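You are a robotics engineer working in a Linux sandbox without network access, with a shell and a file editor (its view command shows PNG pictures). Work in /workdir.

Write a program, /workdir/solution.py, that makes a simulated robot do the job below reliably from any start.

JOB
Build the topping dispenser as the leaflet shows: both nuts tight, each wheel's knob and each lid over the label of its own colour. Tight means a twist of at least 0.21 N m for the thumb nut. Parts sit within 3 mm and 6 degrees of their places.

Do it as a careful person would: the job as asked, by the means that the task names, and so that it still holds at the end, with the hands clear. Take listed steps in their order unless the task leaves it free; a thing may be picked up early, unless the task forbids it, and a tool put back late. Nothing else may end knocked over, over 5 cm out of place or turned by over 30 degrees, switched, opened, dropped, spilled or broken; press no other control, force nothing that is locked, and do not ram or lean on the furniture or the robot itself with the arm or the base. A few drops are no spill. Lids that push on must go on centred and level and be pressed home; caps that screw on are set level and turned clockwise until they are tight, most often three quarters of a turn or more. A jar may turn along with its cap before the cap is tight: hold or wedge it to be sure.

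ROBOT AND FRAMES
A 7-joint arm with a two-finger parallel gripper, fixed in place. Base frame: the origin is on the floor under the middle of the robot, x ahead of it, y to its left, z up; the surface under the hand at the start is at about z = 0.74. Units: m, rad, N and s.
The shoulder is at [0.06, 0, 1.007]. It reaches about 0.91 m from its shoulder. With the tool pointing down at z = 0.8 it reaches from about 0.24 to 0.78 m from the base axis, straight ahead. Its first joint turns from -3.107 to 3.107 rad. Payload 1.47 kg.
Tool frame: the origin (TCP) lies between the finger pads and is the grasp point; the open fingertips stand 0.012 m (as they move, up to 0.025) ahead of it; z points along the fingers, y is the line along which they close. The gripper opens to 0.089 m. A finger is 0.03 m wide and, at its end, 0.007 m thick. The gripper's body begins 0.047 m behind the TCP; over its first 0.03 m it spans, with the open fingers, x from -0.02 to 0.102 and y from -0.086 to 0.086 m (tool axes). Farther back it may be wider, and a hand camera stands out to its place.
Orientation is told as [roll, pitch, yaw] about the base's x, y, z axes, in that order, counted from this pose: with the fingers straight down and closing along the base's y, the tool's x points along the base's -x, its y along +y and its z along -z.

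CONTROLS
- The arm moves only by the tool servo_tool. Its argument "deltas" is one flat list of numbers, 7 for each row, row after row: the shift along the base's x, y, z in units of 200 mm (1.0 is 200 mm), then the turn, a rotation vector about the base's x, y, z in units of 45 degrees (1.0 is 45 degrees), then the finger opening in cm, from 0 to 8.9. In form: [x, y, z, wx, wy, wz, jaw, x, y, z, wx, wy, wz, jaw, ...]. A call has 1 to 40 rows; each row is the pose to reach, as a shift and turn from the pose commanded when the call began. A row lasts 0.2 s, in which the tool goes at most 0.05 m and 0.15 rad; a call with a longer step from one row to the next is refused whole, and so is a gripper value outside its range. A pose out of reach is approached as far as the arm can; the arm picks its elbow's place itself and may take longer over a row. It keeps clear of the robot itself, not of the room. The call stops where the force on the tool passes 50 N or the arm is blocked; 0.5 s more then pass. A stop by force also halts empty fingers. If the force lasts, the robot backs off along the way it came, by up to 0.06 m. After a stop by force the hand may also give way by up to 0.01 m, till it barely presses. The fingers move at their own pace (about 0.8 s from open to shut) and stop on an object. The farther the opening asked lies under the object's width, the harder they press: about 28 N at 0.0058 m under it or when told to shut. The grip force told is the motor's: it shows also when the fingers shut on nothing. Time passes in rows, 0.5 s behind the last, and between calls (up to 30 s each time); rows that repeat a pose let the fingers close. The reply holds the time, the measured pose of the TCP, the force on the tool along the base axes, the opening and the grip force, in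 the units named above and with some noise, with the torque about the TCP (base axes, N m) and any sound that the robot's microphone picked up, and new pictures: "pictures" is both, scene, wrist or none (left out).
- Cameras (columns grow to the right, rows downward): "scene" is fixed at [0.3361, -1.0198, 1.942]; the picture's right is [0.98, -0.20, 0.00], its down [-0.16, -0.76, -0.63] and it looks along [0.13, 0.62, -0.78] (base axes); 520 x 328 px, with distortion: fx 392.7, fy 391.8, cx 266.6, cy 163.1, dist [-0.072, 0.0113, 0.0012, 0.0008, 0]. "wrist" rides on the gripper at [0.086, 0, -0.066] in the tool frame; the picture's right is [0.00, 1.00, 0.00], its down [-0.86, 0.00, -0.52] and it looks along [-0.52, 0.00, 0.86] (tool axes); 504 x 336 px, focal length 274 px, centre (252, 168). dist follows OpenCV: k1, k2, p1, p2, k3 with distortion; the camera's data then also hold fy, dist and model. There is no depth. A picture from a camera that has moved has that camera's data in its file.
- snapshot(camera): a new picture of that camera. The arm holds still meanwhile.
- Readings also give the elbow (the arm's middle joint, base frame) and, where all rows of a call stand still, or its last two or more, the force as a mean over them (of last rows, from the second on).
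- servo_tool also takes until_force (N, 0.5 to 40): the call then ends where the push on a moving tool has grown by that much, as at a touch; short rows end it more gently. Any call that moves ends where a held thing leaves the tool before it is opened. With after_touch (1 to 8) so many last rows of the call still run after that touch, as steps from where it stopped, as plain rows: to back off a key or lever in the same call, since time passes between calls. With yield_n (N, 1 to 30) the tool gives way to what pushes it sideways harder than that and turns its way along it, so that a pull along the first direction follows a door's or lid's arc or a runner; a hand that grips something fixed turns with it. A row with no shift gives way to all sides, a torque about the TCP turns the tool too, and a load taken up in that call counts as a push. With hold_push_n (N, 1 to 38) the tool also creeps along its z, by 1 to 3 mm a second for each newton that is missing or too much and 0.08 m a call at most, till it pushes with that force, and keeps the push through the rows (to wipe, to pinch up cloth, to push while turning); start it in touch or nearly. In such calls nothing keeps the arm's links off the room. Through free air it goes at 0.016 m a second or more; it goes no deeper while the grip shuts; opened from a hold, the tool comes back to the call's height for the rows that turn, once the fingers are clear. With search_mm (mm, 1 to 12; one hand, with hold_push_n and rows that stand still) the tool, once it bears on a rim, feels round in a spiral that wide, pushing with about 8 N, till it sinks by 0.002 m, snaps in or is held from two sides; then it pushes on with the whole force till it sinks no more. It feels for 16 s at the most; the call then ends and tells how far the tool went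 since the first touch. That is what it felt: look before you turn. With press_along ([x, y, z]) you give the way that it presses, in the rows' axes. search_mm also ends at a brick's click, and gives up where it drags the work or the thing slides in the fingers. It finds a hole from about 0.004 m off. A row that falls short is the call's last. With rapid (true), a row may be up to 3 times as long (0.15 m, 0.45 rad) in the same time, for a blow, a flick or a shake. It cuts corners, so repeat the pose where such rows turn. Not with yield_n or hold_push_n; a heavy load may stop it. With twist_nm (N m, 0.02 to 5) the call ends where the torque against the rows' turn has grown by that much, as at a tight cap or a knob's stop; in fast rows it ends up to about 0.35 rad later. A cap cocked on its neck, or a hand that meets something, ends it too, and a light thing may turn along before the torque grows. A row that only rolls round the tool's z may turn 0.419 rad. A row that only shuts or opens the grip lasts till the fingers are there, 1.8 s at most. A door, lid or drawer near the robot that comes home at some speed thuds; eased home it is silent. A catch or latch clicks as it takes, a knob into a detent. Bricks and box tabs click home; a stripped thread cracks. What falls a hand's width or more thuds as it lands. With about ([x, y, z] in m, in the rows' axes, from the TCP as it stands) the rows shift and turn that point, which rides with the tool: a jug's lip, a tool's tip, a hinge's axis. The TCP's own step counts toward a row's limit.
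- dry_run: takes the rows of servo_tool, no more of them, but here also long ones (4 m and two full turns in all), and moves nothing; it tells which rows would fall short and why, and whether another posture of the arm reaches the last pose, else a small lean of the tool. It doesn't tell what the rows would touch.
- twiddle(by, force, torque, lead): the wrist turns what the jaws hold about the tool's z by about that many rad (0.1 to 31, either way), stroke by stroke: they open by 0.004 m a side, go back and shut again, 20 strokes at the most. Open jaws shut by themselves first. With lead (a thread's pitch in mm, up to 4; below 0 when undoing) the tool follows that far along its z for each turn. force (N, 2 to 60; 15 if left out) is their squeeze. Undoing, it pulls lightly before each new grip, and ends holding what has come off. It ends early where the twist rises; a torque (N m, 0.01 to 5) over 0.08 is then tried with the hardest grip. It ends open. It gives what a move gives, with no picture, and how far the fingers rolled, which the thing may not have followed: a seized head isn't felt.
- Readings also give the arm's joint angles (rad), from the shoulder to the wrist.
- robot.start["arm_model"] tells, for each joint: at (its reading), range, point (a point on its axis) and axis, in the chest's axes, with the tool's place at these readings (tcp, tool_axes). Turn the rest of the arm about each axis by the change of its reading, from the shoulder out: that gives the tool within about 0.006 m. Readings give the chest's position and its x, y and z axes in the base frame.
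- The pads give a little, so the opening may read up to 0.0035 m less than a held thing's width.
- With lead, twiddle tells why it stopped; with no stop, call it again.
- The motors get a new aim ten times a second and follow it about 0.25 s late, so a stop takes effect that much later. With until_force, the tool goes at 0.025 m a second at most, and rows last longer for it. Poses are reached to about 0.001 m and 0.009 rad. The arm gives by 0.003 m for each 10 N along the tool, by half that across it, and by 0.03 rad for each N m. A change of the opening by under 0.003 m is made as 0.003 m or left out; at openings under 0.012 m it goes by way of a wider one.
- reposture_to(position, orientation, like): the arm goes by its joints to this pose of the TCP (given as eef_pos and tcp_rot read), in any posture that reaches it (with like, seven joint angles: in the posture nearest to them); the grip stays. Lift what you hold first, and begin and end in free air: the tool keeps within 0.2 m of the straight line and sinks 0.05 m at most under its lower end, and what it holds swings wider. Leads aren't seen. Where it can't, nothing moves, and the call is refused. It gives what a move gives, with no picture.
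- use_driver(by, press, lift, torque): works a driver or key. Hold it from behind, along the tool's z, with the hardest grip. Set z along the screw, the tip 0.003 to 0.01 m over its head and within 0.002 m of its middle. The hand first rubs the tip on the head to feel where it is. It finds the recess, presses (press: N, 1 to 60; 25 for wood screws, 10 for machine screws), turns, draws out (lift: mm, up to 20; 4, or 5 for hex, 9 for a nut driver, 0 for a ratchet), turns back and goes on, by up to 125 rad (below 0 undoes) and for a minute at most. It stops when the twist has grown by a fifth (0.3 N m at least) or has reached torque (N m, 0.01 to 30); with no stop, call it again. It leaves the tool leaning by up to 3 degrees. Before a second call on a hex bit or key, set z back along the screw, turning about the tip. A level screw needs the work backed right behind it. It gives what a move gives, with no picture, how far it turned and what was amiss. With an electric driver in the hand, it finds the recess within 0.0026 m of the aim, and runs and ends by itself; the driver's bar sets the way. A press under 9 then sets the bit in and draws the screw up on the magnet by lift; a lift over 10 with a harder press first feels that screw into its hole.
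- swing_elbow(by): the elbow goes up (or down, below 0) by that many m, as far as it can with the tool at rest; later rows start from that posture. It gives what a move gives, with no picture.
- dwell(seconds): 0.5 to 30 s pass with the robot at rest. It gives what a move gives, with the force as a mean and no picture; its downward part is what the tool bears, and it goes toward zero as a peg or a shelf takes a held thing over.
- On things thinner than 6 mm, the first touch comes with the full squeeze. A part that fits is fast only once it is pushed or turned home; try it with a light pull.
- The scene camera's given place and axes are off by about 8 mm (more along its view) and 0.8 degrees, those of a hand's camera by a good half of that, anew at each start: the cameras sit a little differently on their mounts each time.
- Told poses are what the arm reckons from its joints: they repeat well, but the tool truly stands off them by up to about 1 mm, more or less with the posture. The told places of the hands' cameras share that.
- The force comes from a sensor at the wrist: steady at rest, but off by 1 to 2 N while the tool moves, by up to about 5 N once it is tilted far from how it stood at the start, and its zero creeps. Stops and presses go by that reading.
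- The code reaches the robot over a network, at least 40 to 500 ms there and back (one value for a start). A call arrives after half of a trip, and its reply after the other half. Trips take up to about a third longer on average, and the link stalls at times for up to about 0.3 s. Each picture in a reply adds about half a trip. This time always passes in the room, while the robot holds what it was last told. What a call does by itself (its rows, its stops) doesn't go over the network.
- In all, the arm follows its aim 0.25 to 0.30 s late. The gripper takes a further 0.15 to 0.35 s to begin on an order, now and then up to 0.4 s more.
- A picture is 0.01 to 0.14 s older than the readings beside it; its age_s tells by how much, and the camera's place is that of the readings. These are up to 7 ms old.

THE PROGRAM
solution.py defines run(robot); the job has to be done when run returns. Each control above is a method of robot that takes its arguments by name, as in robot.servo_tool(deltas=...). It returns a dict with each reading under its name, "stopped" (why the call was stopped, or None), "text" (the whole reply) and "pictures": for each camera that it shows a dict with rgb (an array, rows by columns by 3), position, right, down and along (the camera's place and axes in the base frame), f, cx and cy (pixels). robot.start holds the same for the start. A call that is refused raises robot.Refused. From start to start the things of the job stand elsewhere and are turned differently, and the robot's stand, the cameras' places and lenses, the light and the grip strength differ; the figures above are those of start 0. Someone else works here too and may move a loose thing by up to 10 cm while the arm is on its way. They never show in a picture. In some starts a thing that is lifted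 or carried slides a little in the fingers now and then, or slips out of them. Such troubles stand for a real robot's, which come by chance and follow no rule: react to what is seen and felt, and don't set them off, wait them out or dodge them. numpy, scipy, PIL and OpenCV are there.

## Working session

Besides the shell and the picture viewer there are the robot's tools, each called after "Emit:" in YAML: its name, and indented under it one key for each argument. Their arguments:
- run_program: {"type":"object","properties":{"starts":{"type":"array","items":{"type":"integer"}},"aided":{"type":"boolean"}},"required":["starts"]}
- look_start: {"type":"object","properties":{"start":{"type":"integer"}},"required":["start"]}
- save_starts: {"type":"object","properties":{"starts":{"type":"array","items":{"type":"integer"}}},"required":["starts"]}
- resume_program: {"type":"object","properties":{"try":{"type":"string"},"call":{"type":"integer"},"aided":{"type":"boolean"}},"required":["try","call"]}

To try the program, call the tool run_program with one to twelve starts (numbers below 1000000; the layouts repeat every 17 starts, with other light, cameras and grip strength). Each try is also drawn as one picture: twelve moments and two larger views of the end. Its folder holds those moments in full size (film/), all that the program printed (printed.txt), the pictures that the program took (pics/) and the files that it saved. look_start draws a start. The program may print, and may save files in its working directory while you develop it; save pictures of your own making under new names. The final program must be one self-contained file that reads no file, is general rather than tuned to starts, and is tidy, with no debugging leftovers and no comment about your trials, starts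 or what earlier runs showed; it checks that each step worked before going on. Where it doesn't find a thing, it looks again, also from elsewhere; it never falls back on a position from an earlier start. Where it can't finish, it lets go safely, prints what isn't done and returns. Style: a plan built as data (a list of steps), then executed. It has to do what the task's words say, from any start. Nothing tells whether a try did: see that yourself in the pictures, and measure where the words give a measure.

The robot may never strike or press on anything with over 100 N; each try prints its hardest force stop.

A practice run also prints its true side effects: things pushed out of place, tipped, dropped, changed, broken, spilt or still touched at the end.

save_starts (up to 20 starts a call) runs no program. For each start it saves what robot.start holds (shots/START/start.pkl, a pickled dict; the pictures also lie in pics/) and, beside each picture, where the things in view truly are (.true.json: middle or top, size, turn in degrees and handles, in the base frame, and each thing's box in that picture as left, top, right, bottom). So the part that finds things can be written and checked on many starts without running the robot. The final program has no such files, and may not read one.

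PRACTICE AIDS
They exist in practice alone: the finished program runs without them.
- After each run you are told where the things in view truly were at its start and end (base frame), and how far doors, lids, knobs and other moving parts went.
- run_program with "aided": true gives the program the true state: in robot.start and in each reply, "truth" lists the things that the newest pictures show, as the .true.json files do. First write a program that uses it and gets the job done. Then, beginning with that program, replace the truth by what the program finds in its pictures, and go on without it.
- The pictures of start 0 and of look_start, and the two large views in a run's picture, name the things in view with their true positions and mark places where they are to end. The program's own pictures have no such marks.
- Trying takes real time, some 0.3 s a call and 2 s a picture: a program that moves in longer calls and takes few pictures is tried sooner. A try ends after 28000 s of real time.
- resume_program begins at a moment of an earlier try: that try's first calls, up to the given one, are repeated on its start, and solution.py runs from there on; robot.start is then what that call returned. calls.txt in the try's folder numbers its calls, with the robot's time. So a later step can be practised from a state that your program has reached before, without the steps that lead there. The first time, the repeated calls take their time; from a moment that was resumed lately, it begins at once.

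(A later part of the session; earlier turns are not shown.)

```bash
cd /workdir && wc -l src/*.py && cat dev/build.sh && cat src/10_geom.py src/20_shape.py src/25_parts.py src/27_kinds.py
```

```text
   101 src/10_geom.py
   115 src/20_shape.py
   120 src/25_parts.py
   144 src/27_kinds.py
   184 src/30_view.py
   104 src/35_chart.py
   170 src/40_arm.py
   269 src/50_scene.py
   321 src/60_planner.py
   379 src/70_job.py
    49 src/80_plan.py
  1956 total
#!/bin/bash
# build.sh            -> final solution.py ; build.sh a.py b.py -> with dev files appended
cd /workdir; cat src/*.py "$@" > solution.py; python -m py_compile solution.py && rm -rf __pycache__ && wc -l solution.py
import itertools
from dataclasses import dataclass, field
from functools import cached_property, lru_cache

import cv2
import numpy as np
from scipy import ndimage
from scipy.spatial.transform import Rotation

MM = 0.001
DEG = np.pi / 180
AHEAD, LEFT, UP = np.eye(3)
FINGERS_DOWN = np.diag([-1.0, 1.0, -1.0])


# ---------------------------------------------------------------- frames

def turn(vector):
    return cv2.Rodrigues(np.asarray(vector, float))[0]


def turn_vector(matrix):
    return Rotation.from_matrix(matrix[:3, :3]).as_rotvec()


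def frame(position=(0, 0, 0), rotation=None):
    pose = np.eye(4)
    pose[:3, 3] = position
    if rotation is not None:
        pose[:3, :3] = rotation
    return pose


def flat(x=0.0, y=0.0, z=0.0, yaw=0.0):
    return frame((x, y, z), turn((0, 0, yaw)))


def inverse(pose):
    return frame(-pose[:3, :3].T @ pose[:3, 3], pose[:3, :3].T)


def carry(pose, points):
    return np.asarray(points, float) @ pose[:3, :3].T + pose[:3, 3]


def shifted(pose, by):
    return frame(pose[:3, 3] + by, pose[:3, :3])


def nudged(pose, step, pivot):
    """The pose after a shift step[:3] and a turn step[3:] about the pivot."""
    rotation = turn(step[3:])
    return frame(pivot + step[:3] + rotation @ (pose[:3, 3] - pivot), rotation @ pose[:3, :3])


def difference(start, goal):
    """The shift and the turn that lead from one pose to another."""
    return goal[:3, 3] - start[:3, 3], turn_vector(goal[:3, :3] @ start[:3, :3].T)


def between(start, goal, part):
    return nudged(start, part * np.concatenate(difference(start, goal)), start[:3, 3])


def near(one, other, distance, angle):
    shift, swing = difference(one, other)
    return length(shift) < distance and length(swing) < angle


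def straight(start, goal, distance, angle=0.125):
    """Poses from start to goal that are at most this far apart."""
    shift, swing = difference(start, goal)
    return [between(start, goal, part) for part in steps(max(length(shift) / distance, length(swing) / angle))]


def wrap(angle):
    return (angle + np.pi) % (2 * np.pi) - np.pi


def heading(vector):
    return np.arctan2(vector[1], vector[0])


def unit(vector):
    return vector / (np.linalg.norm(vector, axis=-1, keepdims=True) + 1e-12)


def length(vector):
    return float(np.linalg.norm(vector))


def tilt(pose):
    return float(np.arctan2(length(pose[:2, 2]), pose[2, 2]))


def steps(count):
    """Even fractions that end at 1, at least so many."""
    count = max(1, int(np.ceil(count)))
    return np.arange(1, count + 1) / count


# ---------------------------------------------------------------- shapes

class Shape:
    """A model given in mm: edges to look for, solids that hide things, boxes to keep clear of, and tones."""

    def __init__(self, margin=0.5):
        self.lines, self.rods, self.solids, self.boxes, self.tones = [], [], [], [], {}
        self.margin, self.spots = margin * MM, None

    def bulk(self, w, d, low, high, x=0.0, y=0.0):
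        self.boxes.append(np.array([[x, y, (low + high) / 2], [w / 2, d / 2, (high - low) / 2]]) * MM)
        return self

    @cached_property
    def filling(self):
        """A grid of points through the boxes, corners included."""
        return np.vstack([centre + list(itertools.product(*(np.linspace(-h, h, 3 + int(h / 0.013)) for h in half)))
                          for centre, half in self.boxes])

    @cached_property
    def middle(self):
        return (self.filling.min(0) + self.filling.max(0)) / 2

    def tone(self, name, xs, ys, z):
        self.tones.setdefault(name, []).extend(np.array([x, y, z]) * MM for x in xs for y in ys)
        return self

    def line(self, a, b, weight=1.0):
        self.lines.append((np.array(a, float) * MM, np.array(b, float) * MM, weight))
        return self

    def rectangle(self, w, d, z, x=0.0, y=0.0, corner=1.0, weight=1.0):
        for side in (-1, 1):
            self.line((x - w / 2 + corner, y + side * d / 2, z), (x + w / 2 - corner, y + side * d / 2, z), weight)
            self.line((x + side * w / 2, y - d / 2 + corner, z), (x + side * w / 2, y + d / 2 - corner, z), weight)
        return self

    def uprights(self, w, d, low, high, weight=1.0):
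        for i, j in itertools.product((-0.5, 0.5), repeat=2):
            self.line((i * w, j * d, low + 1), (i * w, j * d, high - 1), weight)
        return self

    @staticmethod
    def spokes(axis, angles):
        u = np.roll(np.abs(axis), 1)
        return np.outer(np.cos(angles), u) + np.outer(np.sin(angles), np.cross(axis, u))

    def circle(self, centre, radius, axis=UP, weight=1.0):
        count = int(np.clip(3 * radius, 12, 30))
        angles = np.arange(count) * 2 * np.pi / count
        for out, along in zip(self.spokes(axis, angles), self.spokes(axis, angles + np.pi / 2)):
            point = np.array(centre) + radius * out
            self.line(point - along, point + along, weight)
        return self

    def block(self, w, d, low, high, x=0.0, y=0.0, rotation=np.eye(3), about=(0, 0, 0)):
        normals = np.vstack([np.eye(3), -np.eye(3)] + [np.eye(3)] * 2) @ rotation.T
        centre = about + rotation @ (np.array([x, y, (low + high) / 2]) - about)
        halves = np.tile([w / 2, d / 2, (high - low) / 2], 4)
        self.solids.append(np.c_[normals, (normals @ centre + halves) * MM])
        return self

    def walls(self, w, d, thick, low, high):
        for side in (-0.5, 0.5):
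            self.block(w, thick, low, high, y=side * (d - thick)).block(thick, d, low, high, x=side * (w - thick))
        return self

    def rod(self, a, b, radius, weight=1.0):
        a, b = np.array(a, float) * MM, np.array(b, float) * MM
        axis = unit(b - a)
        sides = self.spokes(axis, np.arange(10) * np.pi / 5)
        self.solids.append(np.c_[np.vstack([sides, axis, -axis]),
                                 np.r_[sides @ a + 0.95 * radius * MM, axis @ b, -axis @ a]])
        if weight:
            self.rods.append((a, b, radius * MM, weight))
        return self

    def edge_spots(self, eye, spacing=3 * MM):
        """Points on the edges with their tangents and weights, outlines of rods included."""
        def spread(lines):
            rows = [np.zeros((0, 7))]
            for a, b, weight in lines:
                count = int(np.clip(round(length(b - a) / spacing), 1, 40))
                parts = (np.arange(count)[:, None] + 0.5) / count
                rows.append(np.c_[a + parts * (b - a), np.tile(np.r_[unit(b - a), weight], (count, 1))])
            return np.vstack(rows)

        if self.spots is None:
            self.spots = spread(self.lines)
        outlines = []
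        for a, b, radius, weight in self.rods:
            axis = unit(b - a)
            toward = eye - a - axis * ((eye - a) @ axis)
            ratio = radius / max(length(toward), 1e-6)
            for side in (-1, 1) if ratio < 0.7 else ():
                out = radius * (ratio * unit(toward) + side * np.sqrt(1 - ratio ** 2) * np.cross(axis, unit(toward)))
                outlines.append((a + out + axis * MM, b + out - axis * MM, weight))
        spots = np.vstack([self.spots, spread(outlines)])
        return spots[:, :3], spots[:, 3:6], spots[:, 6]

    def hides(self, eye, points, margin=-0.3 * MM):
        """Which of the points cannot be seen from the eye, with the solids grown by the margin."""
        if not self.solids or not len(points):
            return np.zeros(len(points), bool)
        planes = np.array(self.solids, np.float32)
        normals, limits = planes[..., :3], planes[..., 3] + np.float32(margin)
        outside = np.tensordot(points.astype(np.float32), normals, (1, 2)) - limits
        rate = (normals @ eye.astype(np.float32) - limits) - outside
        with np.errstate(divide="ignore", invalid="ignore"):
            cut = -outside / rate
        enter = np.where(rate < 0, cut, 0).max(-1)
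        leave = np.where(rate > 0, cut, 1).min(-1)
        return (np.maximum(enter, 0) < np.minimum(leave, 1)).any(-1)


# ---------------------------------------------------------------- the parts
# A part's frame has its origin in the middle of its foot. Once the part is mounted, its x runs along
# the stand and its -y points to the front, where the labels are.

STATIONS = (-80, 0, 80)
POSTS = (-148, 148)
MIDLINE = 8


def stand_shape():
    shape = Shape().rectangle(336, 124, 14, corner=9).block(336, 124, 0, 14).bulk(336, 124, 0, 14)
    shape.rectangle(245, 61, 16, y=MIDLINE, weight=0.1).tone("grey", (-160, -125, 125, 160), (-45, 50), 14)
    for x in STATIONS:
        shape.rectangle(68, 24, 14.2, x=x, y=-44).tone(x, (x - 31, x - 10, x + 10, x + 31), (-53, -35), 14.2)
    for x in POSTS:
        shape.rod((x, MIDLINE, 17), (x, MIDLINE, 100), 10).circle((x, MIDLINE, 100), 10, weight=0.5)
        shape.rod((x, MIDLINE, 100), (x, MIDLINE, 121), 4, weight=0.5)
        shape.bulk(20, 20, 14, 100, x, MIDLINE).bulk(8, 8, 100, 122, x, MIDLINE)
    return shape


def tray_shape():
    shape = Shape().walls(242, 58, 2, 0, 16).block(242, 58, 0, 3).bulk(242, 58, 0, 16)
    shape.rectangle(242, 58, 16, corner=4).rectangle(239, 54.3, 16, corner=3, weight=0.5)
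    return shape.rectangle(242, 58, 0, corner=4, weight=0.5).rectangle(237, 52, 3.5, corner=3, weight=0.5)


def grate_shape():
    shape = Shape().block(235, 51, 0, 18).bulk(235, 51, 0, 18)
    for x, half in itertools.product((np.arange(20) - 9.5) * 11.05, (-1.5, 1.5)):
        shape.line((x + half, -8, 18), (x + half, 8, 18), 0.4)
    for x in (-117.5, -114.5, 114.5, 117.5):
        shape.line((x, -20, 18), (x, 20, 18))
    shape.rectangle(235, 51, 18, corner=3).rectangle(229, 45, 18, weight=0.5)
    return shape.rectangle(235, 51, 0, corner=3, weight=0.3)


def bridge_shape():
    shape = Shape().rectangle(326, 58, 8).rectangle(326, 58, 0, weight=0.5)
    for side, (w, d, x, y) in itertools.product((-1, 1), ((200, 10.5, 0, 23.75), (43, 58, 40, 0), (64, 58, 131, 0))):
        shape.block(w, d, 0, 8, side * x, side * y).bulk(w, d, 0, 8, side * x, side * y)
    for x in STATIONS:
        shape.rectangle(37, 37, 8, x=x).rectangle(37, 37, 0, x=x, weight=0.5)
    for x in POSTS:
        shape.circle((x, 0, 8), 4.7)
    return shape


def nut_shape():
    shape = Shape().rod((0, 0, 5.3), (0, 0, 15.6), 14.8).bulk(29, 13, 5, 16).bulk(13, 29, 5, 16).bulk(13, 13, 0, 5)
    shape.rod((0, 0, 0), (0, 0, 5), 8, weight=0.5).circle((0, 0, 0), 8, weight=0.5).circle((0, 0, 0), 4, weight=0.5)
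    return shape.circle((0, 0, 15.6), 14.6).circle((0, 0, 5.3), 14.7).circle((0, 0, 16), 4, weight=0.5)


def chute_shape():
    shape = Shape().walls(52, 58, 3, 22, 60).block(52, 58, 22, 25).block(34, 34, 8, 22).block(30, 30, 0, 8)
    shape.bulk(52, 58, 22, 60).bulk(32, 32, 0, 22).rectangle(30, 30, 0, weight=0.6).uprights(34.5, 34.5, 8, 22, 0.6)
    for side in (-1, 1):
        shape.line((side * 26, -28, 60), (side * 26, 28, 60)).line((side * 23, -25, 60), (side * 23, 25, 60))
        shape.line((-3.5, side * 29, 41.6), (3.5, side * 29, 41.6), 0.5)
        for half in (-1, 1):
            shape.line((half * 9, side * 29, 60), (half * 25, side * 29, 60))
            shape.line((half * 9, side * 26, 60), (half * 22, side * 26, 60))
            shape.line((half * 4.5, side * 29, 42.5), (half * 4.5, side * 29, 52), 0.5)
    return shape.rectangle(52, 58, 22).uprights(52, 58, 22, 60).rectangle(30, 30, 25.05, weight=0.6)


def wheel_shape():
    shape = Shape().bulk(26, 16, 4, 30, y=-35).bulk(38, 48, 0, 34, y=9).bulk(8, 86, 13, 21)
    shape.rod((0, -42, 17), (0, -27, 17), 13).circle((0, -42, 17), 12.7, LEFT).circle((0, -27, 17), 13, LEFT)
    shape.rod((0, -27, 17), (0, -14.6, 17), 4).rod((0, 32.7, 17), (0, 43, 17), 4).circle((0, 43, 17), 3.7, LEFT)
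    shape.rod((0, -14.6, 17), (0, 32.7, 17), 6.5, weight=0)
    for angle in np.arange(6) * 60 * DEG:
        out, hub = np.array([np.cos(angle), 0, np.sin(angle)]), 17 * UP
        shape.line(hub + 19 * out - 13.6 * LEFT, hub + 19 * out + 31.7 * LEFT, 0.6)
        shape.block(18, 47.3, 16.5, 17.5, x=9, y=9, rotation=turn(angle * LEFT), about=hub)
        for y in (-14.6, 32.7):
            shape.line(hub + 8 * out + y * LEFT, hub + 18 * out + y * LEFT)
    return shape.tone("colour", (-5, 0, 5), (-37, -32), 30)


def hopper_shape():
    shape = Shape().walls(59, 65, 2.5, 0, 12).walls(59, 65, 6.2, 9, 11).bulk(59, 65, 0, 98)
    shape.rectangle(59, 65, 98, corner=4).rectangle(54, 60, 98, corner=2, weight=0.6).uprights(58, 64, 14, 96, 0.5)
    for name, z in (("dark", 6), ("clear", 92)):
        shape.tone(name, (-29, 29), (-20, 0, 20), z).tone(name, (-18, 0, 18), (-32, 32), z)
    return shape.rectangle(59, 65, 0, corner=4).rectangle(59, 65, 12, corner=4).rectangle(46.5, 52.5, 11, corner=2)


def lid_shape():
    shape = Shape().block(59, 65, 7, 10).rod((0, 0, 11), (0, 0, 25), 10).bulk(58, 64, 0, 11).bulk(17, 17, 11, 25)
    shape.rectangle(58.6, 64.6, 10, corner=3).rectangle(59, 65, 7.3, corner=3)
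    shape.rectangle(53, 59, 0, corner=3, weight=0.6).rectangle(48, 54, 0, corner=2, weight=0.6)
    shape.circle((0, 0, 25), 9.2, weight=0.6).circle((0, 0, 11.1), 10, weight=0.6)
    return shape.tone("colour", (-21, 0, 21), (-24, 24), 11).tone("colour", (-21, 21), (0,), 11)


def leaflet_shape():
    """The leaflet's frame lies in its sheet, with the origin on the lower edge."""
    shape = Shape().block(422, 300, -2, 0, y=150).bulk(440, 310, -120, 5, y=150).line((-211, 0, 0), (211, 0, 0))
    for x in (-211, 211):
        shape.line((x, 0, 0), (x, 150, 0), 0.4)
    for name, side, foot in (("paper", 200, 8), ("beside", 226, -14)):
        shape.tone(name, range(-200, 201, 40), (foot,), 0).tone(name, (-side, side), (40, 70, 100, 130), 0)
    return shape


def fingertip(opening):
    """How far the fingertips stand ahead of the TCP; they swing on links as they close."""
    return (np.sqrt(55 ** 2 - (opening / MM / 2 - 9) ** 2) - 30) * MM


def finger_shape(opening):
    shape, half, tip = Shape(margin=1.5), opening / MM / 2, fingertip(opening) / MM
    for side in (-1, 1):
        shape.block(30, 7, tip - 25, tip, y=side * (half + 3.5)).block(30, 13, tip - 50, tip - 22, y=side * (half + 6.5))
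        shape.block(32, 36, -70, tip - 46, y=side * (half + 14))
    return shape


@lru_cache
def hand_spheres(opening):
    """Spheres that wrap the fingers, the gripper and the camera: rows of x, y, z and radius in the tool's frame."""
    half, tip = opening / MM / 2, fingertip(opening) / MM
    spheres = [(0, 0, -z, r) for z, r in ((100, 45), (135, 48), (175, 62), (225, 56), (270, 58))]
    spheres += [(88, 0, -72, 27), (62, 0, -102, 21)]
    for side in (-1, 1):
        spheres += [(0, side * (half / 2 + 22), -88, 25), (0, side * 22, -67, 22)]
        for back, r, count in ((3.5, 3.5, 4), (11, 4, 4), (19, 4.5, 4), (27, 6, 3), (36, 8, 3), (47, 13, 2), (60, 21, 1)):
            spheres += [(x, side * (half + r), tip - back, r) for x in np.linspace(-1, 1, count) * max(15 - r, 0)]
    return np.array(spheres) * MM


@dataclass(eq=False)
class Grasp:
    """The tool's pose in a part's frame. Parts are mounted with upright grasps; leaning ones reach farther."""
    tool: np.ndarray
    width: float
    upright: bool
    cost: float


ALONG_Y, ALONG_X, ALL_ROUND = (0, 180), (90, 270), range(0, 360, 15)
LEANS = (15, 28, 40, 50, 58, -15, -28)


def grasps(width, point, headings, leans=(0, *LEANS), toward_camera=0, cost=0.0):
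    """Grasps whose fingers reach down to the point. At heading 0 they close along y, with the camera toward -x."""
    found = []
    for angle, lean in itertools.product(np.multiply(headings, DEG), np.multiply(leans, DEG)):
        upright = turn(angle * UP) @ FINGERS_DOWN
        rotation = upright @ turn(lean * LEFT)
        touch = np.array([-11 * MM * np.clip(lean / (45 * DEG), -1, 1), 0, fingertip(width * MM)])
        dip = (15 * MM - abs(touch[0])) * abs(np.sin(lean))
        position = (point + toward_camera * upright[:, 0]) * MM + dip * UP - rotation @ touch
        found.append(Grasp(frame(position, rotation), width * MM, lean == 0, cost))
    return found


def off_centre(width, z, offsets, leans=(0, *LEANS)):
    """Grasps across a long part, so far to either side of its middle."""
    return [grasp for offset in offsets for side in (-1, 1)
            for grasp in grasps(width, (side * offset, 0, z), ALONG_Y, leans, cost=offset / 50)]


def overturned(upright, height):
    """The same grasps for a part of this height that lies upside down."""
    flip = frame(height * MM * UP, turn(np.pi * AHEAD))
    return [Grasp(flip @ grasp.tool, grasp.width, False, 0.8) for grasp in upright]


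def rescues(width, point, headings, reaches=((0, 4),), leans=range(-170, 181, 10)):
    """Grasps from all round the point, for a part that has fallen over; it lies so far aside and behind the fingertips."""
    found = []
    for angle, lean, (aside, behind) in itertools.product(headings, leans, reaches):
        rotation = turn(angle * DEG * UP) @ FINGERS_DOWN @ turn(lean * DEG * LEFT)
        touch = aside * MM, 0, fingertip(width * MM) - behind * MM
        found.append(Grasp(frame(np.multiply(point, MM) - rotation @ touch, rotation), width * MM, False,
                           0.8 + 0.02 * (abs(aside) - behind)))
    return found


def attitudes(tilts, headings=(0,)):
    """Upright, and tipped by each of the tilts toward each of the headings."""
    return [np.eye(3)] + [turn(by * DEG * AHEAD) @ turn(angle * DEG * UP) for by in tilts for angle in headings]


def stages(tilts_and_heights, headings=(0, 90)):
    return [(attitude, height * MM) for by, height in tilts_and_heights for attitude in attitudes((by,), headings)[1:]]


ASKEW = attitudes((6, 13, 22), (0, 60, 90, 120)) + attitudes((34, 48), (0, 25, 155))[1:]
ANY_WAY = attitudes((18, 35, 50, 64, 78, 90, 106, 125, 145, 163), range(0, 180, 30)) + attitudes((180,))[1:]


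@dataclass(eq=False)
class Kind:
    """A sort of thing.

    entry: how far it slides into its seat; drop: how far above the seat it is let go (mm); push: how hard it is
    pressed home (N); laid: how it lies at first; fallen: how it may lie after a fall; stages: in which attitudes
    and how high it may be let go on the way to standing upright again.
    """
    name: str
    shape: Shape
    count: int = 1
    symmetry: int = 1
    grasps: list = ()
    entry: float = 0
    push: float = 0
    drop: float = 0
    laid: tuple = (frame(),)
    fallen: list = ()
    stages: list = ()

    @property
    def long(self):
        return self.shape.filling[:, 0].max() > 0.1

    def lying(self, attitude, height=0.0):
        """The pose in this attitude with the middle over the origin and the lowest point at the height."""
        middle = attitude @ self.shape.middle
        return frame((*-middle[:2], height - (self.shape.filling @ attitude[2]).min()), attitude)


STAND = Kind("stand", stand_shape())
LEAFLET = Kind("leaflet", leaflet_shape(), laid=(frame(5 * MM * UP, turn(60 * DEG * AHEAD)),))
HAND = Kind("hand", Shape().bulk(140, 170, -250, 25, x=35))
TRAY = Kind("crumb tray", tray_shape(), 1, 2, entry=4, push=8, fallen=ASKEW, grasps=[
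    *grasps(58, (0, 0, 4.5), ALONG_Y), *grasps(58, (0, 0, 9), ALONG_Y, (0,), cost=1), *off_centre(58, 4.5, (25, 60, 100))])
GRATE = Kind("grate", grate_shape(), 1, 2, entry=4, push=6, drop=9, fallen=ASKEW, grasps=[
    *grasps(51, (0, 0, 6), ALONG_Y, (0,)), *grasps(51, (0, 0, 3), ALONG_Y, LEANS), *grasps(51, (0, 0, 11), ALONG_Y, (0,), cost=1),
    *off_centre(51, 6, (40, 75), (0,)), *off_centre(51, 3, (40, 100))])
BRIDGE = Kind("bridge plate", bridge_shape(), 1, 2, entry=22, push=8, laid=(flat(z=12 * MM), frame()), fallen=ASKEW, grasps=[
    *grasps(58, (0, 0, -6), ALONG_Y, (0,)), *grasps(58, (0, 0, -1), ALONG_Y, (0,), cost=0.4),
    *grasps(58, (0, 0, 2), ALONG_Y, cost=0.6), *off_centre(58, 2, (35, 70), (0,)),
    *grasps(43, (-40, 0, 2), ALONG_X, (0,), cost=1), *grasps(43, (40, 0, 2), ALONG_X, (0,), cost=1)])
NUT = Kind("thumb nut", nut_shape(), 2, 24, entry=8, push=6, drop=6.3, fallen=attitudes((20, 35, 60, 90, 120, 150, 180)),
           stages=stages(((5, 6), (20, 8), (90, 2), (90, 6), (85, 10)), (0,)), grasps=[
    *grasps(30, (0, 0, 3), ALL_ROUND), *grasps(30, (0, 0, 8), ALL_ROUND, (0, 15, 28, 40), cost=1),
    *overturned(grasps(30, (0, 0, 4), ALL_ROUND), 16),
    *rescues(30, (0, 0, 10), ALL_ROUND, ((0, 3),), (-90, -60, -45, -30, 30, 45, 60, 90))])
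CHUTE = Kind("chute", chute_shape(), 3, 2, entry=22, push=12, fallen=ANY_WAY, stages=stages(((90, 0),)), grasps=[
    *grasps(52, (0, 0, 36), ALONG_X), *grasps(52, (0, 0, 46), ALONG_X, (0,), cost=0.4),
    *grasps(58, (0, 0, 34), ALONG_Y), *grasps(58, (0, 0, 46), ALONG_Y, (0,), cost=0.5),
    *rescues(52, (0, 0, 39), ALONG_X), *rescues(58, (0, 0, 39), ALONG_Y)])
WHEEL = Kind("paddle wheel", wheel_shape(), 3, 1, entry=31, fallen=attitudes((-90, -60, -35, -15, 15, 35, 60, 90)), grasps=[
    *grasps(26, (0, -39, 3.5), ALONG_X, (0,)), *grasps(26, (0, -39, 9), ALONG_X, (0,), cost=0.8),
    *grasps(26, (0, -36, 4), ALONG_X, LEANS),
    *grasps(38, (0, 14, 6), ALONG_X, cost=0.8), *grasps(38, (0, 27, 8), ALONG_X, LEANS, cost=1.2),
    *rescues(26, (0, -35, 17), ALONG_X, ((0, 7),), range(-80, 81, 20))])
HOPPER = Kind("hopper", hopper_shape(), 3, 2, entry=9, push=20, fallen=ANY_WAY, stages=stages(((90, 0),)), grasps=[
    *grasps(65, (0, 0, 70), ALONG_Y), *grasps(65, (0, 0, 66), ALONG_Y, (50, 58), -15, 0.4),
    *grasps(59, (0, 0, 76), ALONG_X, cost=0.2), *grasps(59, (0, 0, 66), ALONG_X, (50, 58), -15, 0.4),
    *rescues(65, (0, 0, 49), ALONG_Y, ((0, 2),)), *rescues(59, (0, 0, 49), ALONG_X, ((0, 2),)),
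    *rescues(65, (0, 0, 70), ALONG_Y, ((0, -4),), range(-100, 101, 10)),
    *rescues(59, (0, 0, 70), ALONG_X, ((0, -4),), range(-100, 101, 10))])
LID = Kind("lid", lid_shape(), 3, 2, entry=7, push=20, fallen=ANY_WAY,
           stages=stages(((25, 3), (45, 3), (60, 3), (45, 15), (60, 15), (60, 28), (140, 2))), grasps=[
    *grasps(20, (0, 0, 12.5), ALL_ROUND),
    *rescues(65, (0, 0, 9), ALONG_Y, ((0, 3), (-8, 3))), *rescues(59, (0, 0, 9), ALONG_X, ((0, 3), (-8, 3)))])
PARTS = (BRIDGE, GRATE, TRAY, HOPPER, CHUTE, LID, WHEEL, NUT)
```

```bash
cd /workdir && cat src/70_job.py src/80_plan.py
```

```text
# ---------------------------------------------------------------- the job

NUT_TORQUE, NUT_PITCH = 0.3, 1.25
ON_THE_TABLE = (0, 8 * MM, 16 * MM)
SWEEPS = (0.58, 0.42)


class Job:
    def __init__(self, robot, seats):
        self.arm, self.scene = Arm(robot), Scene()
        self.planner = Planner(self.arm, self.scene, seats)
        self.held, self.grasp, self.in_hand = None, None, None
        self.focus, self.seat = None, None

    # ---- moving and looking

    def go(self, goal):
        if self.held:
            self.arm.move(self.planner.carrying_route(goal, self.held, carry(self.in_hand, self.held.kind.shape.filling)))
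        else:
            self.arm.move(self.planner.route(goal))

    def back_off(self, by=HOVER):
        self.arm.move_to(backed_off(self.arm.aim, by))

    def straighten_up(self):
        """Raises the hand above everything and brings the arm into its usual posture."""
        bearing, radius, z, spin, *_ = self.arm.polar(self.arm.pose)
        height = self.scene.table + 0.37
        self.arm.move(self.arm.line(self.arm.aim, shifted(self.arm.aim, (height - z) * UP), 0.04))
        self.arm.unwind(self.arm.pose_at(bearing, np.clip(radius, 0.4, 0.55), height, np.clip(spin, -90 * DEG, 90 * DEG)))

    def overlook(self, bearing, way, radius):
        """A picture from high up, looking round the shoulder one way or the other."""
        pose = self.arm.pose_at(bearing, radius, self.scene.table + 0.31, way * 90 * DEG, 0, -4 * DEG)
        self.go(pose @ frame(rotation=turn(12 * DEG * LEFT)))
        if self.arm.jaw < Arm.OPEN:
            self.arm.set_jaw(Arm.OPEN)
        return self.arm.look()

    def look_at(self, point, distance, angles):
        """Pictures with the point in their middle. Each has the hand's spin, and a nod toward looking straight down."""
        views = []
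        for spin, nod in angles[::self.ways()[0]]:
            rotation = self.arm.pose_at(heading(point - self.arm.shoulder), 0, 0, spin * DEG)[:3, :3] @ turn(nod * DEG * LEFT)
            pose = frame(point - rotation @ carry(self.arm.eye.mount, distance * unit(UP - 0.15 * LEFT)), rotation)
            self.go(self.planner.lifted(pose))
            views.append(self.arm.look())
        return views

    def ways(self):
        """The two ways in which the camera can be turned, the nearer one first."""
        return (1, -1) if self.arm.reply["joint angles"][6] > 0 else (-1, 1)

    def sweep(self, radius):
        middle = heading(self.scene.stand.middle - self.arm.shoulder)
        return [self.overlook(middle + way * angle * DEG, way, radius + 0.03 * way)
                for way in self.ways() for angle in range(-66, 50, 22)]

    def look_round(self, point):
        bearing, radius = self.arm.polar(frame(point, FINGERS_DOWN))[:2]
        radius = np.clip(radius, 0.38, 0.59)
        return [self.overlook(bearing + way * back / radius, way, radius + out)
                for way in self.ways() for back, out in ((-0.26, 0), (-0.16, 0.06), (-0.08, -0.06), (0.03, 0))]

    def glance(self, hover, kind):
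        """A second picture from beside the pose; it takes in the near end of a long part."""
        inward = np.sign(hover[:3, 1] @ (self.arm.shoulder - hover[:3, 3]))
        self.go(self.planner.lifted(hover @ frame((max(kind.shape.filling[:, 0].max() - 0.07, 0), 0.05 * inward, -0.03))))
        return self.arm.look()

    # ---- finding things

    def find_stand(self):
        ahead = self.arm.polar(self.arm.pose)[0]
        for way, angle in itertools.product(self.ways(), (-15, -40, 10, -65, 35, -90, 60)):
            self.scene.things = []
            view = self.overlook(ahead + way * angle * DEG, way, 0.5)
            for stand in self.scene.sightings(self.scene.chart_of([view], view.pose[:3, 3], 0.8), STAND)[:1]:
                stand.mounted, self.scene.stand, self.scene.things = True, stand, [stand]
                angles = (150, 20), (80, 0), (10, 20), (-40, -10), (-90, 25), (-150, 0)
                if self.scene.calibrate(self.look_at(stand.middle, 0.27, angles)) > 0.7:
                    return
        raise Trouble("the stand is not to be seen")

    def find_parts(self):
        views = []
        for radius in SWEEPS:
            views += self.sweep(radius)
            self.scene.take_stock(views)
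            if not self.scene.missing():
                return
        self.comb(views)

    def search(self, point):
        """Looks again, first round the point and then everywhere, till all parts are accounted for."""
        views = self.look_round(point)
        self.scene.review(views)
        self.hunt(views, point, 0.2, ON_THE_TABLE)
        along = np.clip(carry(inverse(self.scene.stand.pose), point)[0], -0.12, 0.12)
        self.hunt_on_dispenser(views, along)
        for radius in SWEEPS:
            if self.scene.missing():
                views += self.sweep(radius)
                self.scene.review(views)
                self.comb(views)

    def comb(self, views):
        """Searches all of the table and the dispenser for the parts that are missing."""
        middle = heading(self.scene.stand.middle - self.arm.shoulder)
        for angle, radius in itertools.product((0, 28, -28, 56, -56), (0.36, 0.72)):
            self.hunt(views, self.arm.pose_at(middle + angle * DEG, radius, 0, 0)[:3, 3], 0.19, ON_THE_TABLE)
        for along in (-0.12, 0, 0.12):
            self.hunt_on_dispenser(views, along)

    def hunt_on_dispenser(self, views, along):
        top = max(thing.points[:, 2].max() for thing in self.scene.built()) - self.scene.table
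        self.hunt(views, carry(self.scene.stand.pose, (along, 0, 0)), 0.07, np.arange(24 * MM, top + 8 * MM, 8 * MM))

    def hunt(self, views, centre, reach, rises):
        for kind in self.scene.missing():
            seated = [Thing(kind, self.seat.releases(self.scene.stand)[0])] if self.seat and self.seat.kind is kind else []
            for _ in self.scene.lacking(kind):
                if not self.examine(seated + self.scene.rummage(kind, views, centre, reach, rises), views):
                    break

    def examine(self, guesses, views):
        """Looks closely at the likeliest guesses. Returns whether one of them is a missing part."""
        rated = [thing for merit, thing in self.scene.weigh(guesses, views) if merit > FAIR_FIT]
        for _ in range(2):
            if not rated:
                break
            kind, middle, height = rated[0].kind, rated[0].middle, rated[0].points[:, 2].min() - self.scene.table
            here = [thing for thing in rated if length(thing.middle - middle) < 0.04]
            rated = [thing for thing in rated if thing not in here]
            close = self.look_at(middle, 0.28 if kind.long else 0.2, ((150, 10), (60, 0), (-20, 20), (-110, 0)))
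            rises = np.add(ON_THE_TABLE, max(height - 8 * MM, 0))
            for merit, thing in self.scene.weigh(here[:8] + self.scene.rummage(kind, close, middle, 0.03, rises), views + close)[:1]:
                self.scene.settle(thing, views + close)
                if merit > GOOD_FIT - 0.05 and thing.station in self.scene.lacking(kind):
                    self.scene.things.append(thing)
                    return True
        return False

    # ---- taking and moving parts

    def surround(self, thing, tool, opening):
        """Brings the open fingers to this pose in the thing's frame, after a last look at the thing."""
        kind, self.focus = thing.kind, thing.middle
        if self.arm.wound_up():
            self.straighten_up()
        self.arm.jaw, hover = opening, backed_off(thing.pose @ tool)
        views = [self.glance(hover, kind)] if kind in (TRAY, GRATE) else []
        self.go(hover)
        doubt = spread(2, 1, 1, 2) if kind is BRIDGE else spread(2, 0, 0, 3 * (kind is not NUT or tilt(thing.pose) > 30 * DEG))
        pose, share = self.scene.fit(thing, views + [self.arm.look()], doubt, reaches=(5, 3, 2, 2))
        if share < FAIR_FIT - 0.2 * self.planner.whim:
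            raise self.lose(thing, "is not where it was")
        thing.pose, tool = pose, pose @ tool
        short = self.arm.feel_to(tool, 6, backed_off(tool, HOVER - 5 * MM))
        if short > (2.5 if self.arm.reply["stopped"] else 5) * MM:
            raise self.lose(thing, "could not be reached: the hand met something")

    def lose(self, thing, reason):
        """Forgets where the thing is, so that it will be looked for."""
        self.scene.things, self.focus = self.scene.without(thing), thing.middle
        return Trouble(f"the {thing.kind.name} {reason}")

    def pick(self, thing, grasp):
        self.surround(thing, grasp.tool, grasp.width + PLAY)
        self.arm.set_jaw(grasp.width - 10 * MM)
        if abs(self.arm.opening - grasp.width + MM) > 3.5 * MM:
            raise self.lose(thing, "was not between the fingers")
        self.held, self.grasp, self.in_hand = thing, grasp, inverse(grasp.tool)
        if thing.gap(self.scene.built()) > 3 * MM:
            self.back_off(LIFT)
        elif self.arm.feel_to(backed_off(self.arm.aim, LIFT), 12) > 5 * MM:
            self.let_go()
            raise self.lose(thing, "is stuck")

    def let_go(self):
        self.held.pose, self.held = self.arm.pose @ self.in_hand, None
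        self.arm.set_jaw(self.grasp.width + PLAY)

    def check_grip(self, view):
        """Measures how the part sits in the fingers; it may have slid or swivelled between the pads."""
        thing, camera = self.held, inverse(view.pose) @ view.tool
        pivot, doubt = fingertip(self.grasp.width) * UP, np.r_[3 * MM, MM, 3 * MM, DEG, 4 * DEG, DEG]

        def fit(aside, down, swivel):
            return fit_edges([(view, thing.kind.shape, ())], lambda x: [camera @ nudged(self.in_hand, x, pivot)], doubt,
                             (8, 6, 4, 3, 2, 2), (aside * MM, 0, down * MM, 0, swivel * DEG, 0))[:2]

        step, share = fit(0, 0, 0)
        slides = itertools.product((-5, 0, 5), (0, 5, 10), (-8, 0, 8)) if share < 0.6 else ((-5, 0, 0), (5, 0, 0), (0, 5, 0))
        farther = max(itertools.starmap(fit, slides), key=lambda result: result[1])
        if farther[1] > share + 0.06:
            step, share = farther
        if share < POOR_FIT or not self.arm.squeezing:
            raise Trouble(f"the {thing.kind.name} has slipped in the fingers")
        self.in_hand = nudged(self.in_hand, step, pivot)
        thing.pose = view.tool @ self.in_hand
        return share

    def lower(self, place):
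        """Sets the held part down and lets go. A part that is let go askew has to be looked for afterwards."""
        thing, tool = self.held, shifted(place @ inverse(self.in_hand), -1.5 * MM * UP)
        self.focus = carry(place, thing.kind.shape.middle)
        if self.arm.feel_to(tool, 3, backed_off(tool, LIFT - 5 * MM)) > 12 * MM:
            self.scene.bare &= ~self.scene.covered([Thing(thing.kind, place)], 0.02)
            raise Trouble(f"something is in the way where the {thing.kind.name} was to be put down")
        self.let_go()
        if tilt(place) > DEG:
            self.scene.things.remove(thing)
        else:
            thing.pose = flat(*thing.pose[:2, 3], place[2, 3], heading(thing.pose[:, 0]))
        self.back_off()

    def rearrange(self, shift):
        thing = shift.thing
        if shift.grasp:
            self.pick(thing, shift.grasp)
            self.go(backed_off(shift.place @ shift.grasp.tool, LIFT))
            self.check_grip(self.arm.look())
            self.lower(shift.place)
        else:
            way = difference(thing.pose, shift.place)[0]
            self.surround(thing, inverse(thing.pose) @ shift.tool, shift.opening)
            self.scene.things.remove(thing)
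            self.focus = thing.middle + way
            self.arm.feel_to(shifted(self.arm.aim, way + 0.01 * unit(way)), 12)
            self.arm.move_to(shifted(self.arm.aim, -0.008 * unit(way)))
            self.back_off()
        if self.scene.missing():
            self.search(self.focus)

    def fetch(self, seat):
        """Takes a part for the seat in hand, in a grasp that it can be mounted with."""
        for _ in range(7):
            choices, onward = [thing for thing in self.scene.loose() if seat.takes(thing)], self.planner.seating_costs(seat)
            if not choices:
                raise Trouble(f"no {seat.kind.name} for this place is to be seen")
            thing = min(choices, key=lambda each: (each.gap(self.scene.built()) > 3 * MM, not self.planner.gets_cut_off(each),
                                                   self.planner.best_grasp(each, onward)[0], self.planner.best_grasp(each)[0]))
            cost, grasp = self.planner.best_grasp(thing, onward)
            if np.isfinite(cost):
                return self.pick(thing, grasp)
            self.rearrange(self.planner.remedy(thing))
        raise Trouble(f"there is no way to take the {seat.kind.name}")

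    def bring_forward(self):
        """Parks those parts elsewhere that the growing dispenser would cut off from the hand."""
        for _ in range(6):
            thing = next(filter(self.planner.gets_cut_off, self.scene.loose()), None)
            if thing:
                self.rearrange(self.planner.remedy(thing))

    # ---- mounting

    def insert(self, seat):
        """Brings the held part over its seat, aims anew and lowers it. Returns how far above its place it stopped."""
        kind, others = seat.kind, self.scene.without(self.held)
        tools = seat.releases(self.scene.stand) @ inverse(self.in_hand)
        turning = np.abs(self.arm.links(tools).spin - self.arm.reply["joint angles"][6])
        which = np.argmin(self.planner.strain(tools, self.grasp.width, others) + 0.02 * turning)
        self.go(shifted(tools[which], (kind.entry + 25) * MM * UP))
        self.focus, view = tools[which, :3, 3], self.arm.look()
        self.check_grip(view)
        self.scene.follow_dispenser([view])
        tool = seat.releases(self.scene.stand)[which] @ inverse(self.in_hand)
        if self.planner.room(tool[None], self.grasp.width + PLAY, others)[0] < -MM:
            raise Trouble(f"the {kind.name} has slid too far in the fingers")
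        beyond = 0 if kind is GRATE else 4 * MM
        self.arm.move_to(shifted(tool, (kind.entry + 6) * MM * UP))
        high = self.arm.feel_to(shifted(tool, -beyond * UP), 4) - beyond
        if kind.push and high > 1.8 * MM:
            self.arm.press(kind.push, search_mm=3.0)
        if kind in (HOPPER, LID):
            self.arm.press(kind.push)
            if 1.5 * MM < self.arm.pose[2, 3] - tool[2, 3] < (kind.entry - 2) * MM:
                self.arm.press(35)
        return self.arm.pose[2, 3] - tool[2, 3]

    def set_in(self, seat):
        """Fetches a part, puts it in the seat and opens the fingers."""
        self.seat = seat
        self.fetch(seat)
        thing = self.held
        for _ in range(3):
            if self.insert(seat) < 0.5 * seat.kind.entry * MM:
                self.let_go()
                return thing
            self.back_off(0.035)
        raise Trouble(f"the {seat.kind.name} does not go in")

    def confirm(self, seat, thing):
        """Draws the hand back and measures whether the part sits in its place."""
        self.back_off()
        thing.pose[2, 3] = seat.pose(self.scene.stand)[2, 3]
        views = [self.arm.look(), self.glance(self.arm.aim, thing.kind)]
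        self.scene.follow_dispenser(views)
        thing.pose, share = self.scene.fit(thing, views, spread(2, 3, 2, 2), (frame(), flat(z=4 * MM)), (5, 4, 3, 2, 2))
        if share < POOR_FIT or not seat.holds(thing, self.scene.stand):
            raise self.lose(thing, "does not sit in its place")
        thing.mounted, self.scene.filled[seat], self.seat = True, thing, None

    def mount(self, seat):
        self.confirm(seat, self.set_in(seat))

    def screw_on(self, seat):
        """Sets a nut on its stud, runs it down and tightens it. One that is on the stud already is first eased off."""
        foot = seat.pose(self.scene.stand)[:3, 3]
        nut = next((nut for nut in self.scene.loose(NUT) if length(nut.pose[:3, 3] - foot - 4 * MM * UP) < 7 * MM), None)
        if nut:
            grasp = self.planner.best_grasp(nut, self.planner.seating_costs(seat, self.scene.without(nut)))[1]
            self.surround(nut, grasp.tool, grasp.width + PLAY)
            self.twiddle(-3.0, 2 * NUT_TORQUE)
        else:
            nut = self.set_in(seat)
        height = np.clip(nut.pose[2, 3] - foot[2], 0, NUT.drop * MM)
        for _ in range(5):
            tool = flat(*foot[:2], foot[2] + height) @ NUT.grasps[0].tool
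            self.arm.move_to(frame(tool[:3, 3], turn(heading(-self.arm.aim[:, 0]) * UP) @ FINGERS_DOWN))
            stopped = self.twiddle(20.0, NUT_TORQUE)
            if "torque" in stopped:
                return self.confirm(seat, nut)
            if "nothing" in stopped:
                break
            height = max(height - self.arm.reply["fingers rolled"] / (2 * np.pi) * NUT_PITCH * MM, 0)
        raise self.lose(nut, "does not get tight")

    def twiddle(self, angle, torque):
        stopped = self.arm.call("twiddle", by=angle, force=15.0, torque=torque, lead=float(np.copysign(NUT_PITCH, angle)))
        return stopped or ""

    def inspect(self):
        """Measures once more that every part which can be seen sits in its place."""
        views = self.look_round(self.scene.stand.middle)
        self.scene.follow_dispenser(views)
        for seat, thing in self.scene.filled.items():
            pose, share = self.scene.fit(thing, views, spread(1, 1, 1, 1))
            if share > GOOD_FIT and not seat.holds(Thing(thing.kind, pose), self.scene.stand) or self.scene.gone(thing, views):
                print(f"The {seat.kind.name} at {seat.x} mm along the stand may have left its place.")

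    # ---- when something goes wrong

    def empty_hand(self):
        if self.held:
            self.held.pose = self.arm.pose @ self.in_hand
        if self.held and self.arm.squeezing:
            place = self.planner.refuge(self.held, inverse(self.in_hand), self.grasp.width)
            self.back_off(0.03)
            self.go(backed_off(place @ inverse(self.in_hand), LIFT))
            self.lower(place)
            return
        if self.held:
            self.lose(self.held, "fell")
            self.held = None
        elif self.arm.squeezing:
            self.arm.set_jaw(self.arm.opening + PLAY)
        if self.arm.pose[2, 3] < self.scene.table + 0.3:
            self.back_off()

    def recover(self):
        """Empties the hand and finds out anew where things are."""
        self.empty_hand()
        self.straighten_up()
        if self.focus is not None:
            self.search(self.focus)

    def withdraw(self):
        """Leaves the hand empty, open and well clear of everything."""
        self.empty_hand()
        self.straighten_up()
        self.arm.jaw = Arm.OPEN
        bearing, _, z, spin, *_ = self.arm.polar(self.arm.aim)
        self.go(self.arm.pose_at(bearing, 0.35, z, spin))


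# ---------------------------------------------------------------- the plan, in the leaflet's order

BASE_SEATS = [Seat(TRAY, 0, 14), Seat(GRATE, 0, 17.5)]
UPPER_SEATS = [
    Seat(BRIDGE, 0, 100),
    *(Seat(NUT, x, 108) for x in POSTS),
    *(Seat(CHUTE, x, 86) for x in STATIONS),
    *(Seat(WHEEL, x, 114.6, y=MIDLINE - 9) for x in STATIONS),
    *(Seat(HOPPER, x, 138) for x in STATIONS),
    *(Seat(LID, x, 229) for x in STATIONS),
]


def mounting(seats):
    return [(f"mount the {seat.kind.name} at {seat.x} mm along the stand", Job.screw_on if seat.kind is NUT else Job.mount, seat)
            for seat in seats]


PLAN = [
    ("raise the arm", Job.straighten_up),
    ("find the stand and read its labels", Job.find_stand),
    ("find the parts", Job.find_parts),
    *mounting(BASE_SEATS),
    ("bring forward the parts behind the stand", Job.bring_forward),
    *mounting(UPPER_SEATS),
    ("inspect the dispenser", Job.inspect),
]
ATTEMPTS = 6


def carry_out(job, title, action, *arguments):
    """Does one step, recovering and trying again where it goes wrong. Returns whether it got done."""
    for attempt in range(ATTEMPTS):
        job.planner.whim = min(0.15 * attempt, 0.5)
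        try:
            if attempt and action is not Job.withdraw:
                job.recover()
            action(job, *arguments)
            return True
        except Trouble as trouble:
            print(f"{title}: {trouble}")
    return False


def run(robot):
    job = Job(robot, BASE_SEATS + UPPER_SEATS)
    left = list(itertools.dropwhile(lambda step: carry_out(job, *step), PLAN))
    carry_out(job, "withdraw the hand", Job.withdraw)
    print(f"Not done: {'; '.join(title for title, *_ in left)}." if left else "The dispenser is built.")
```

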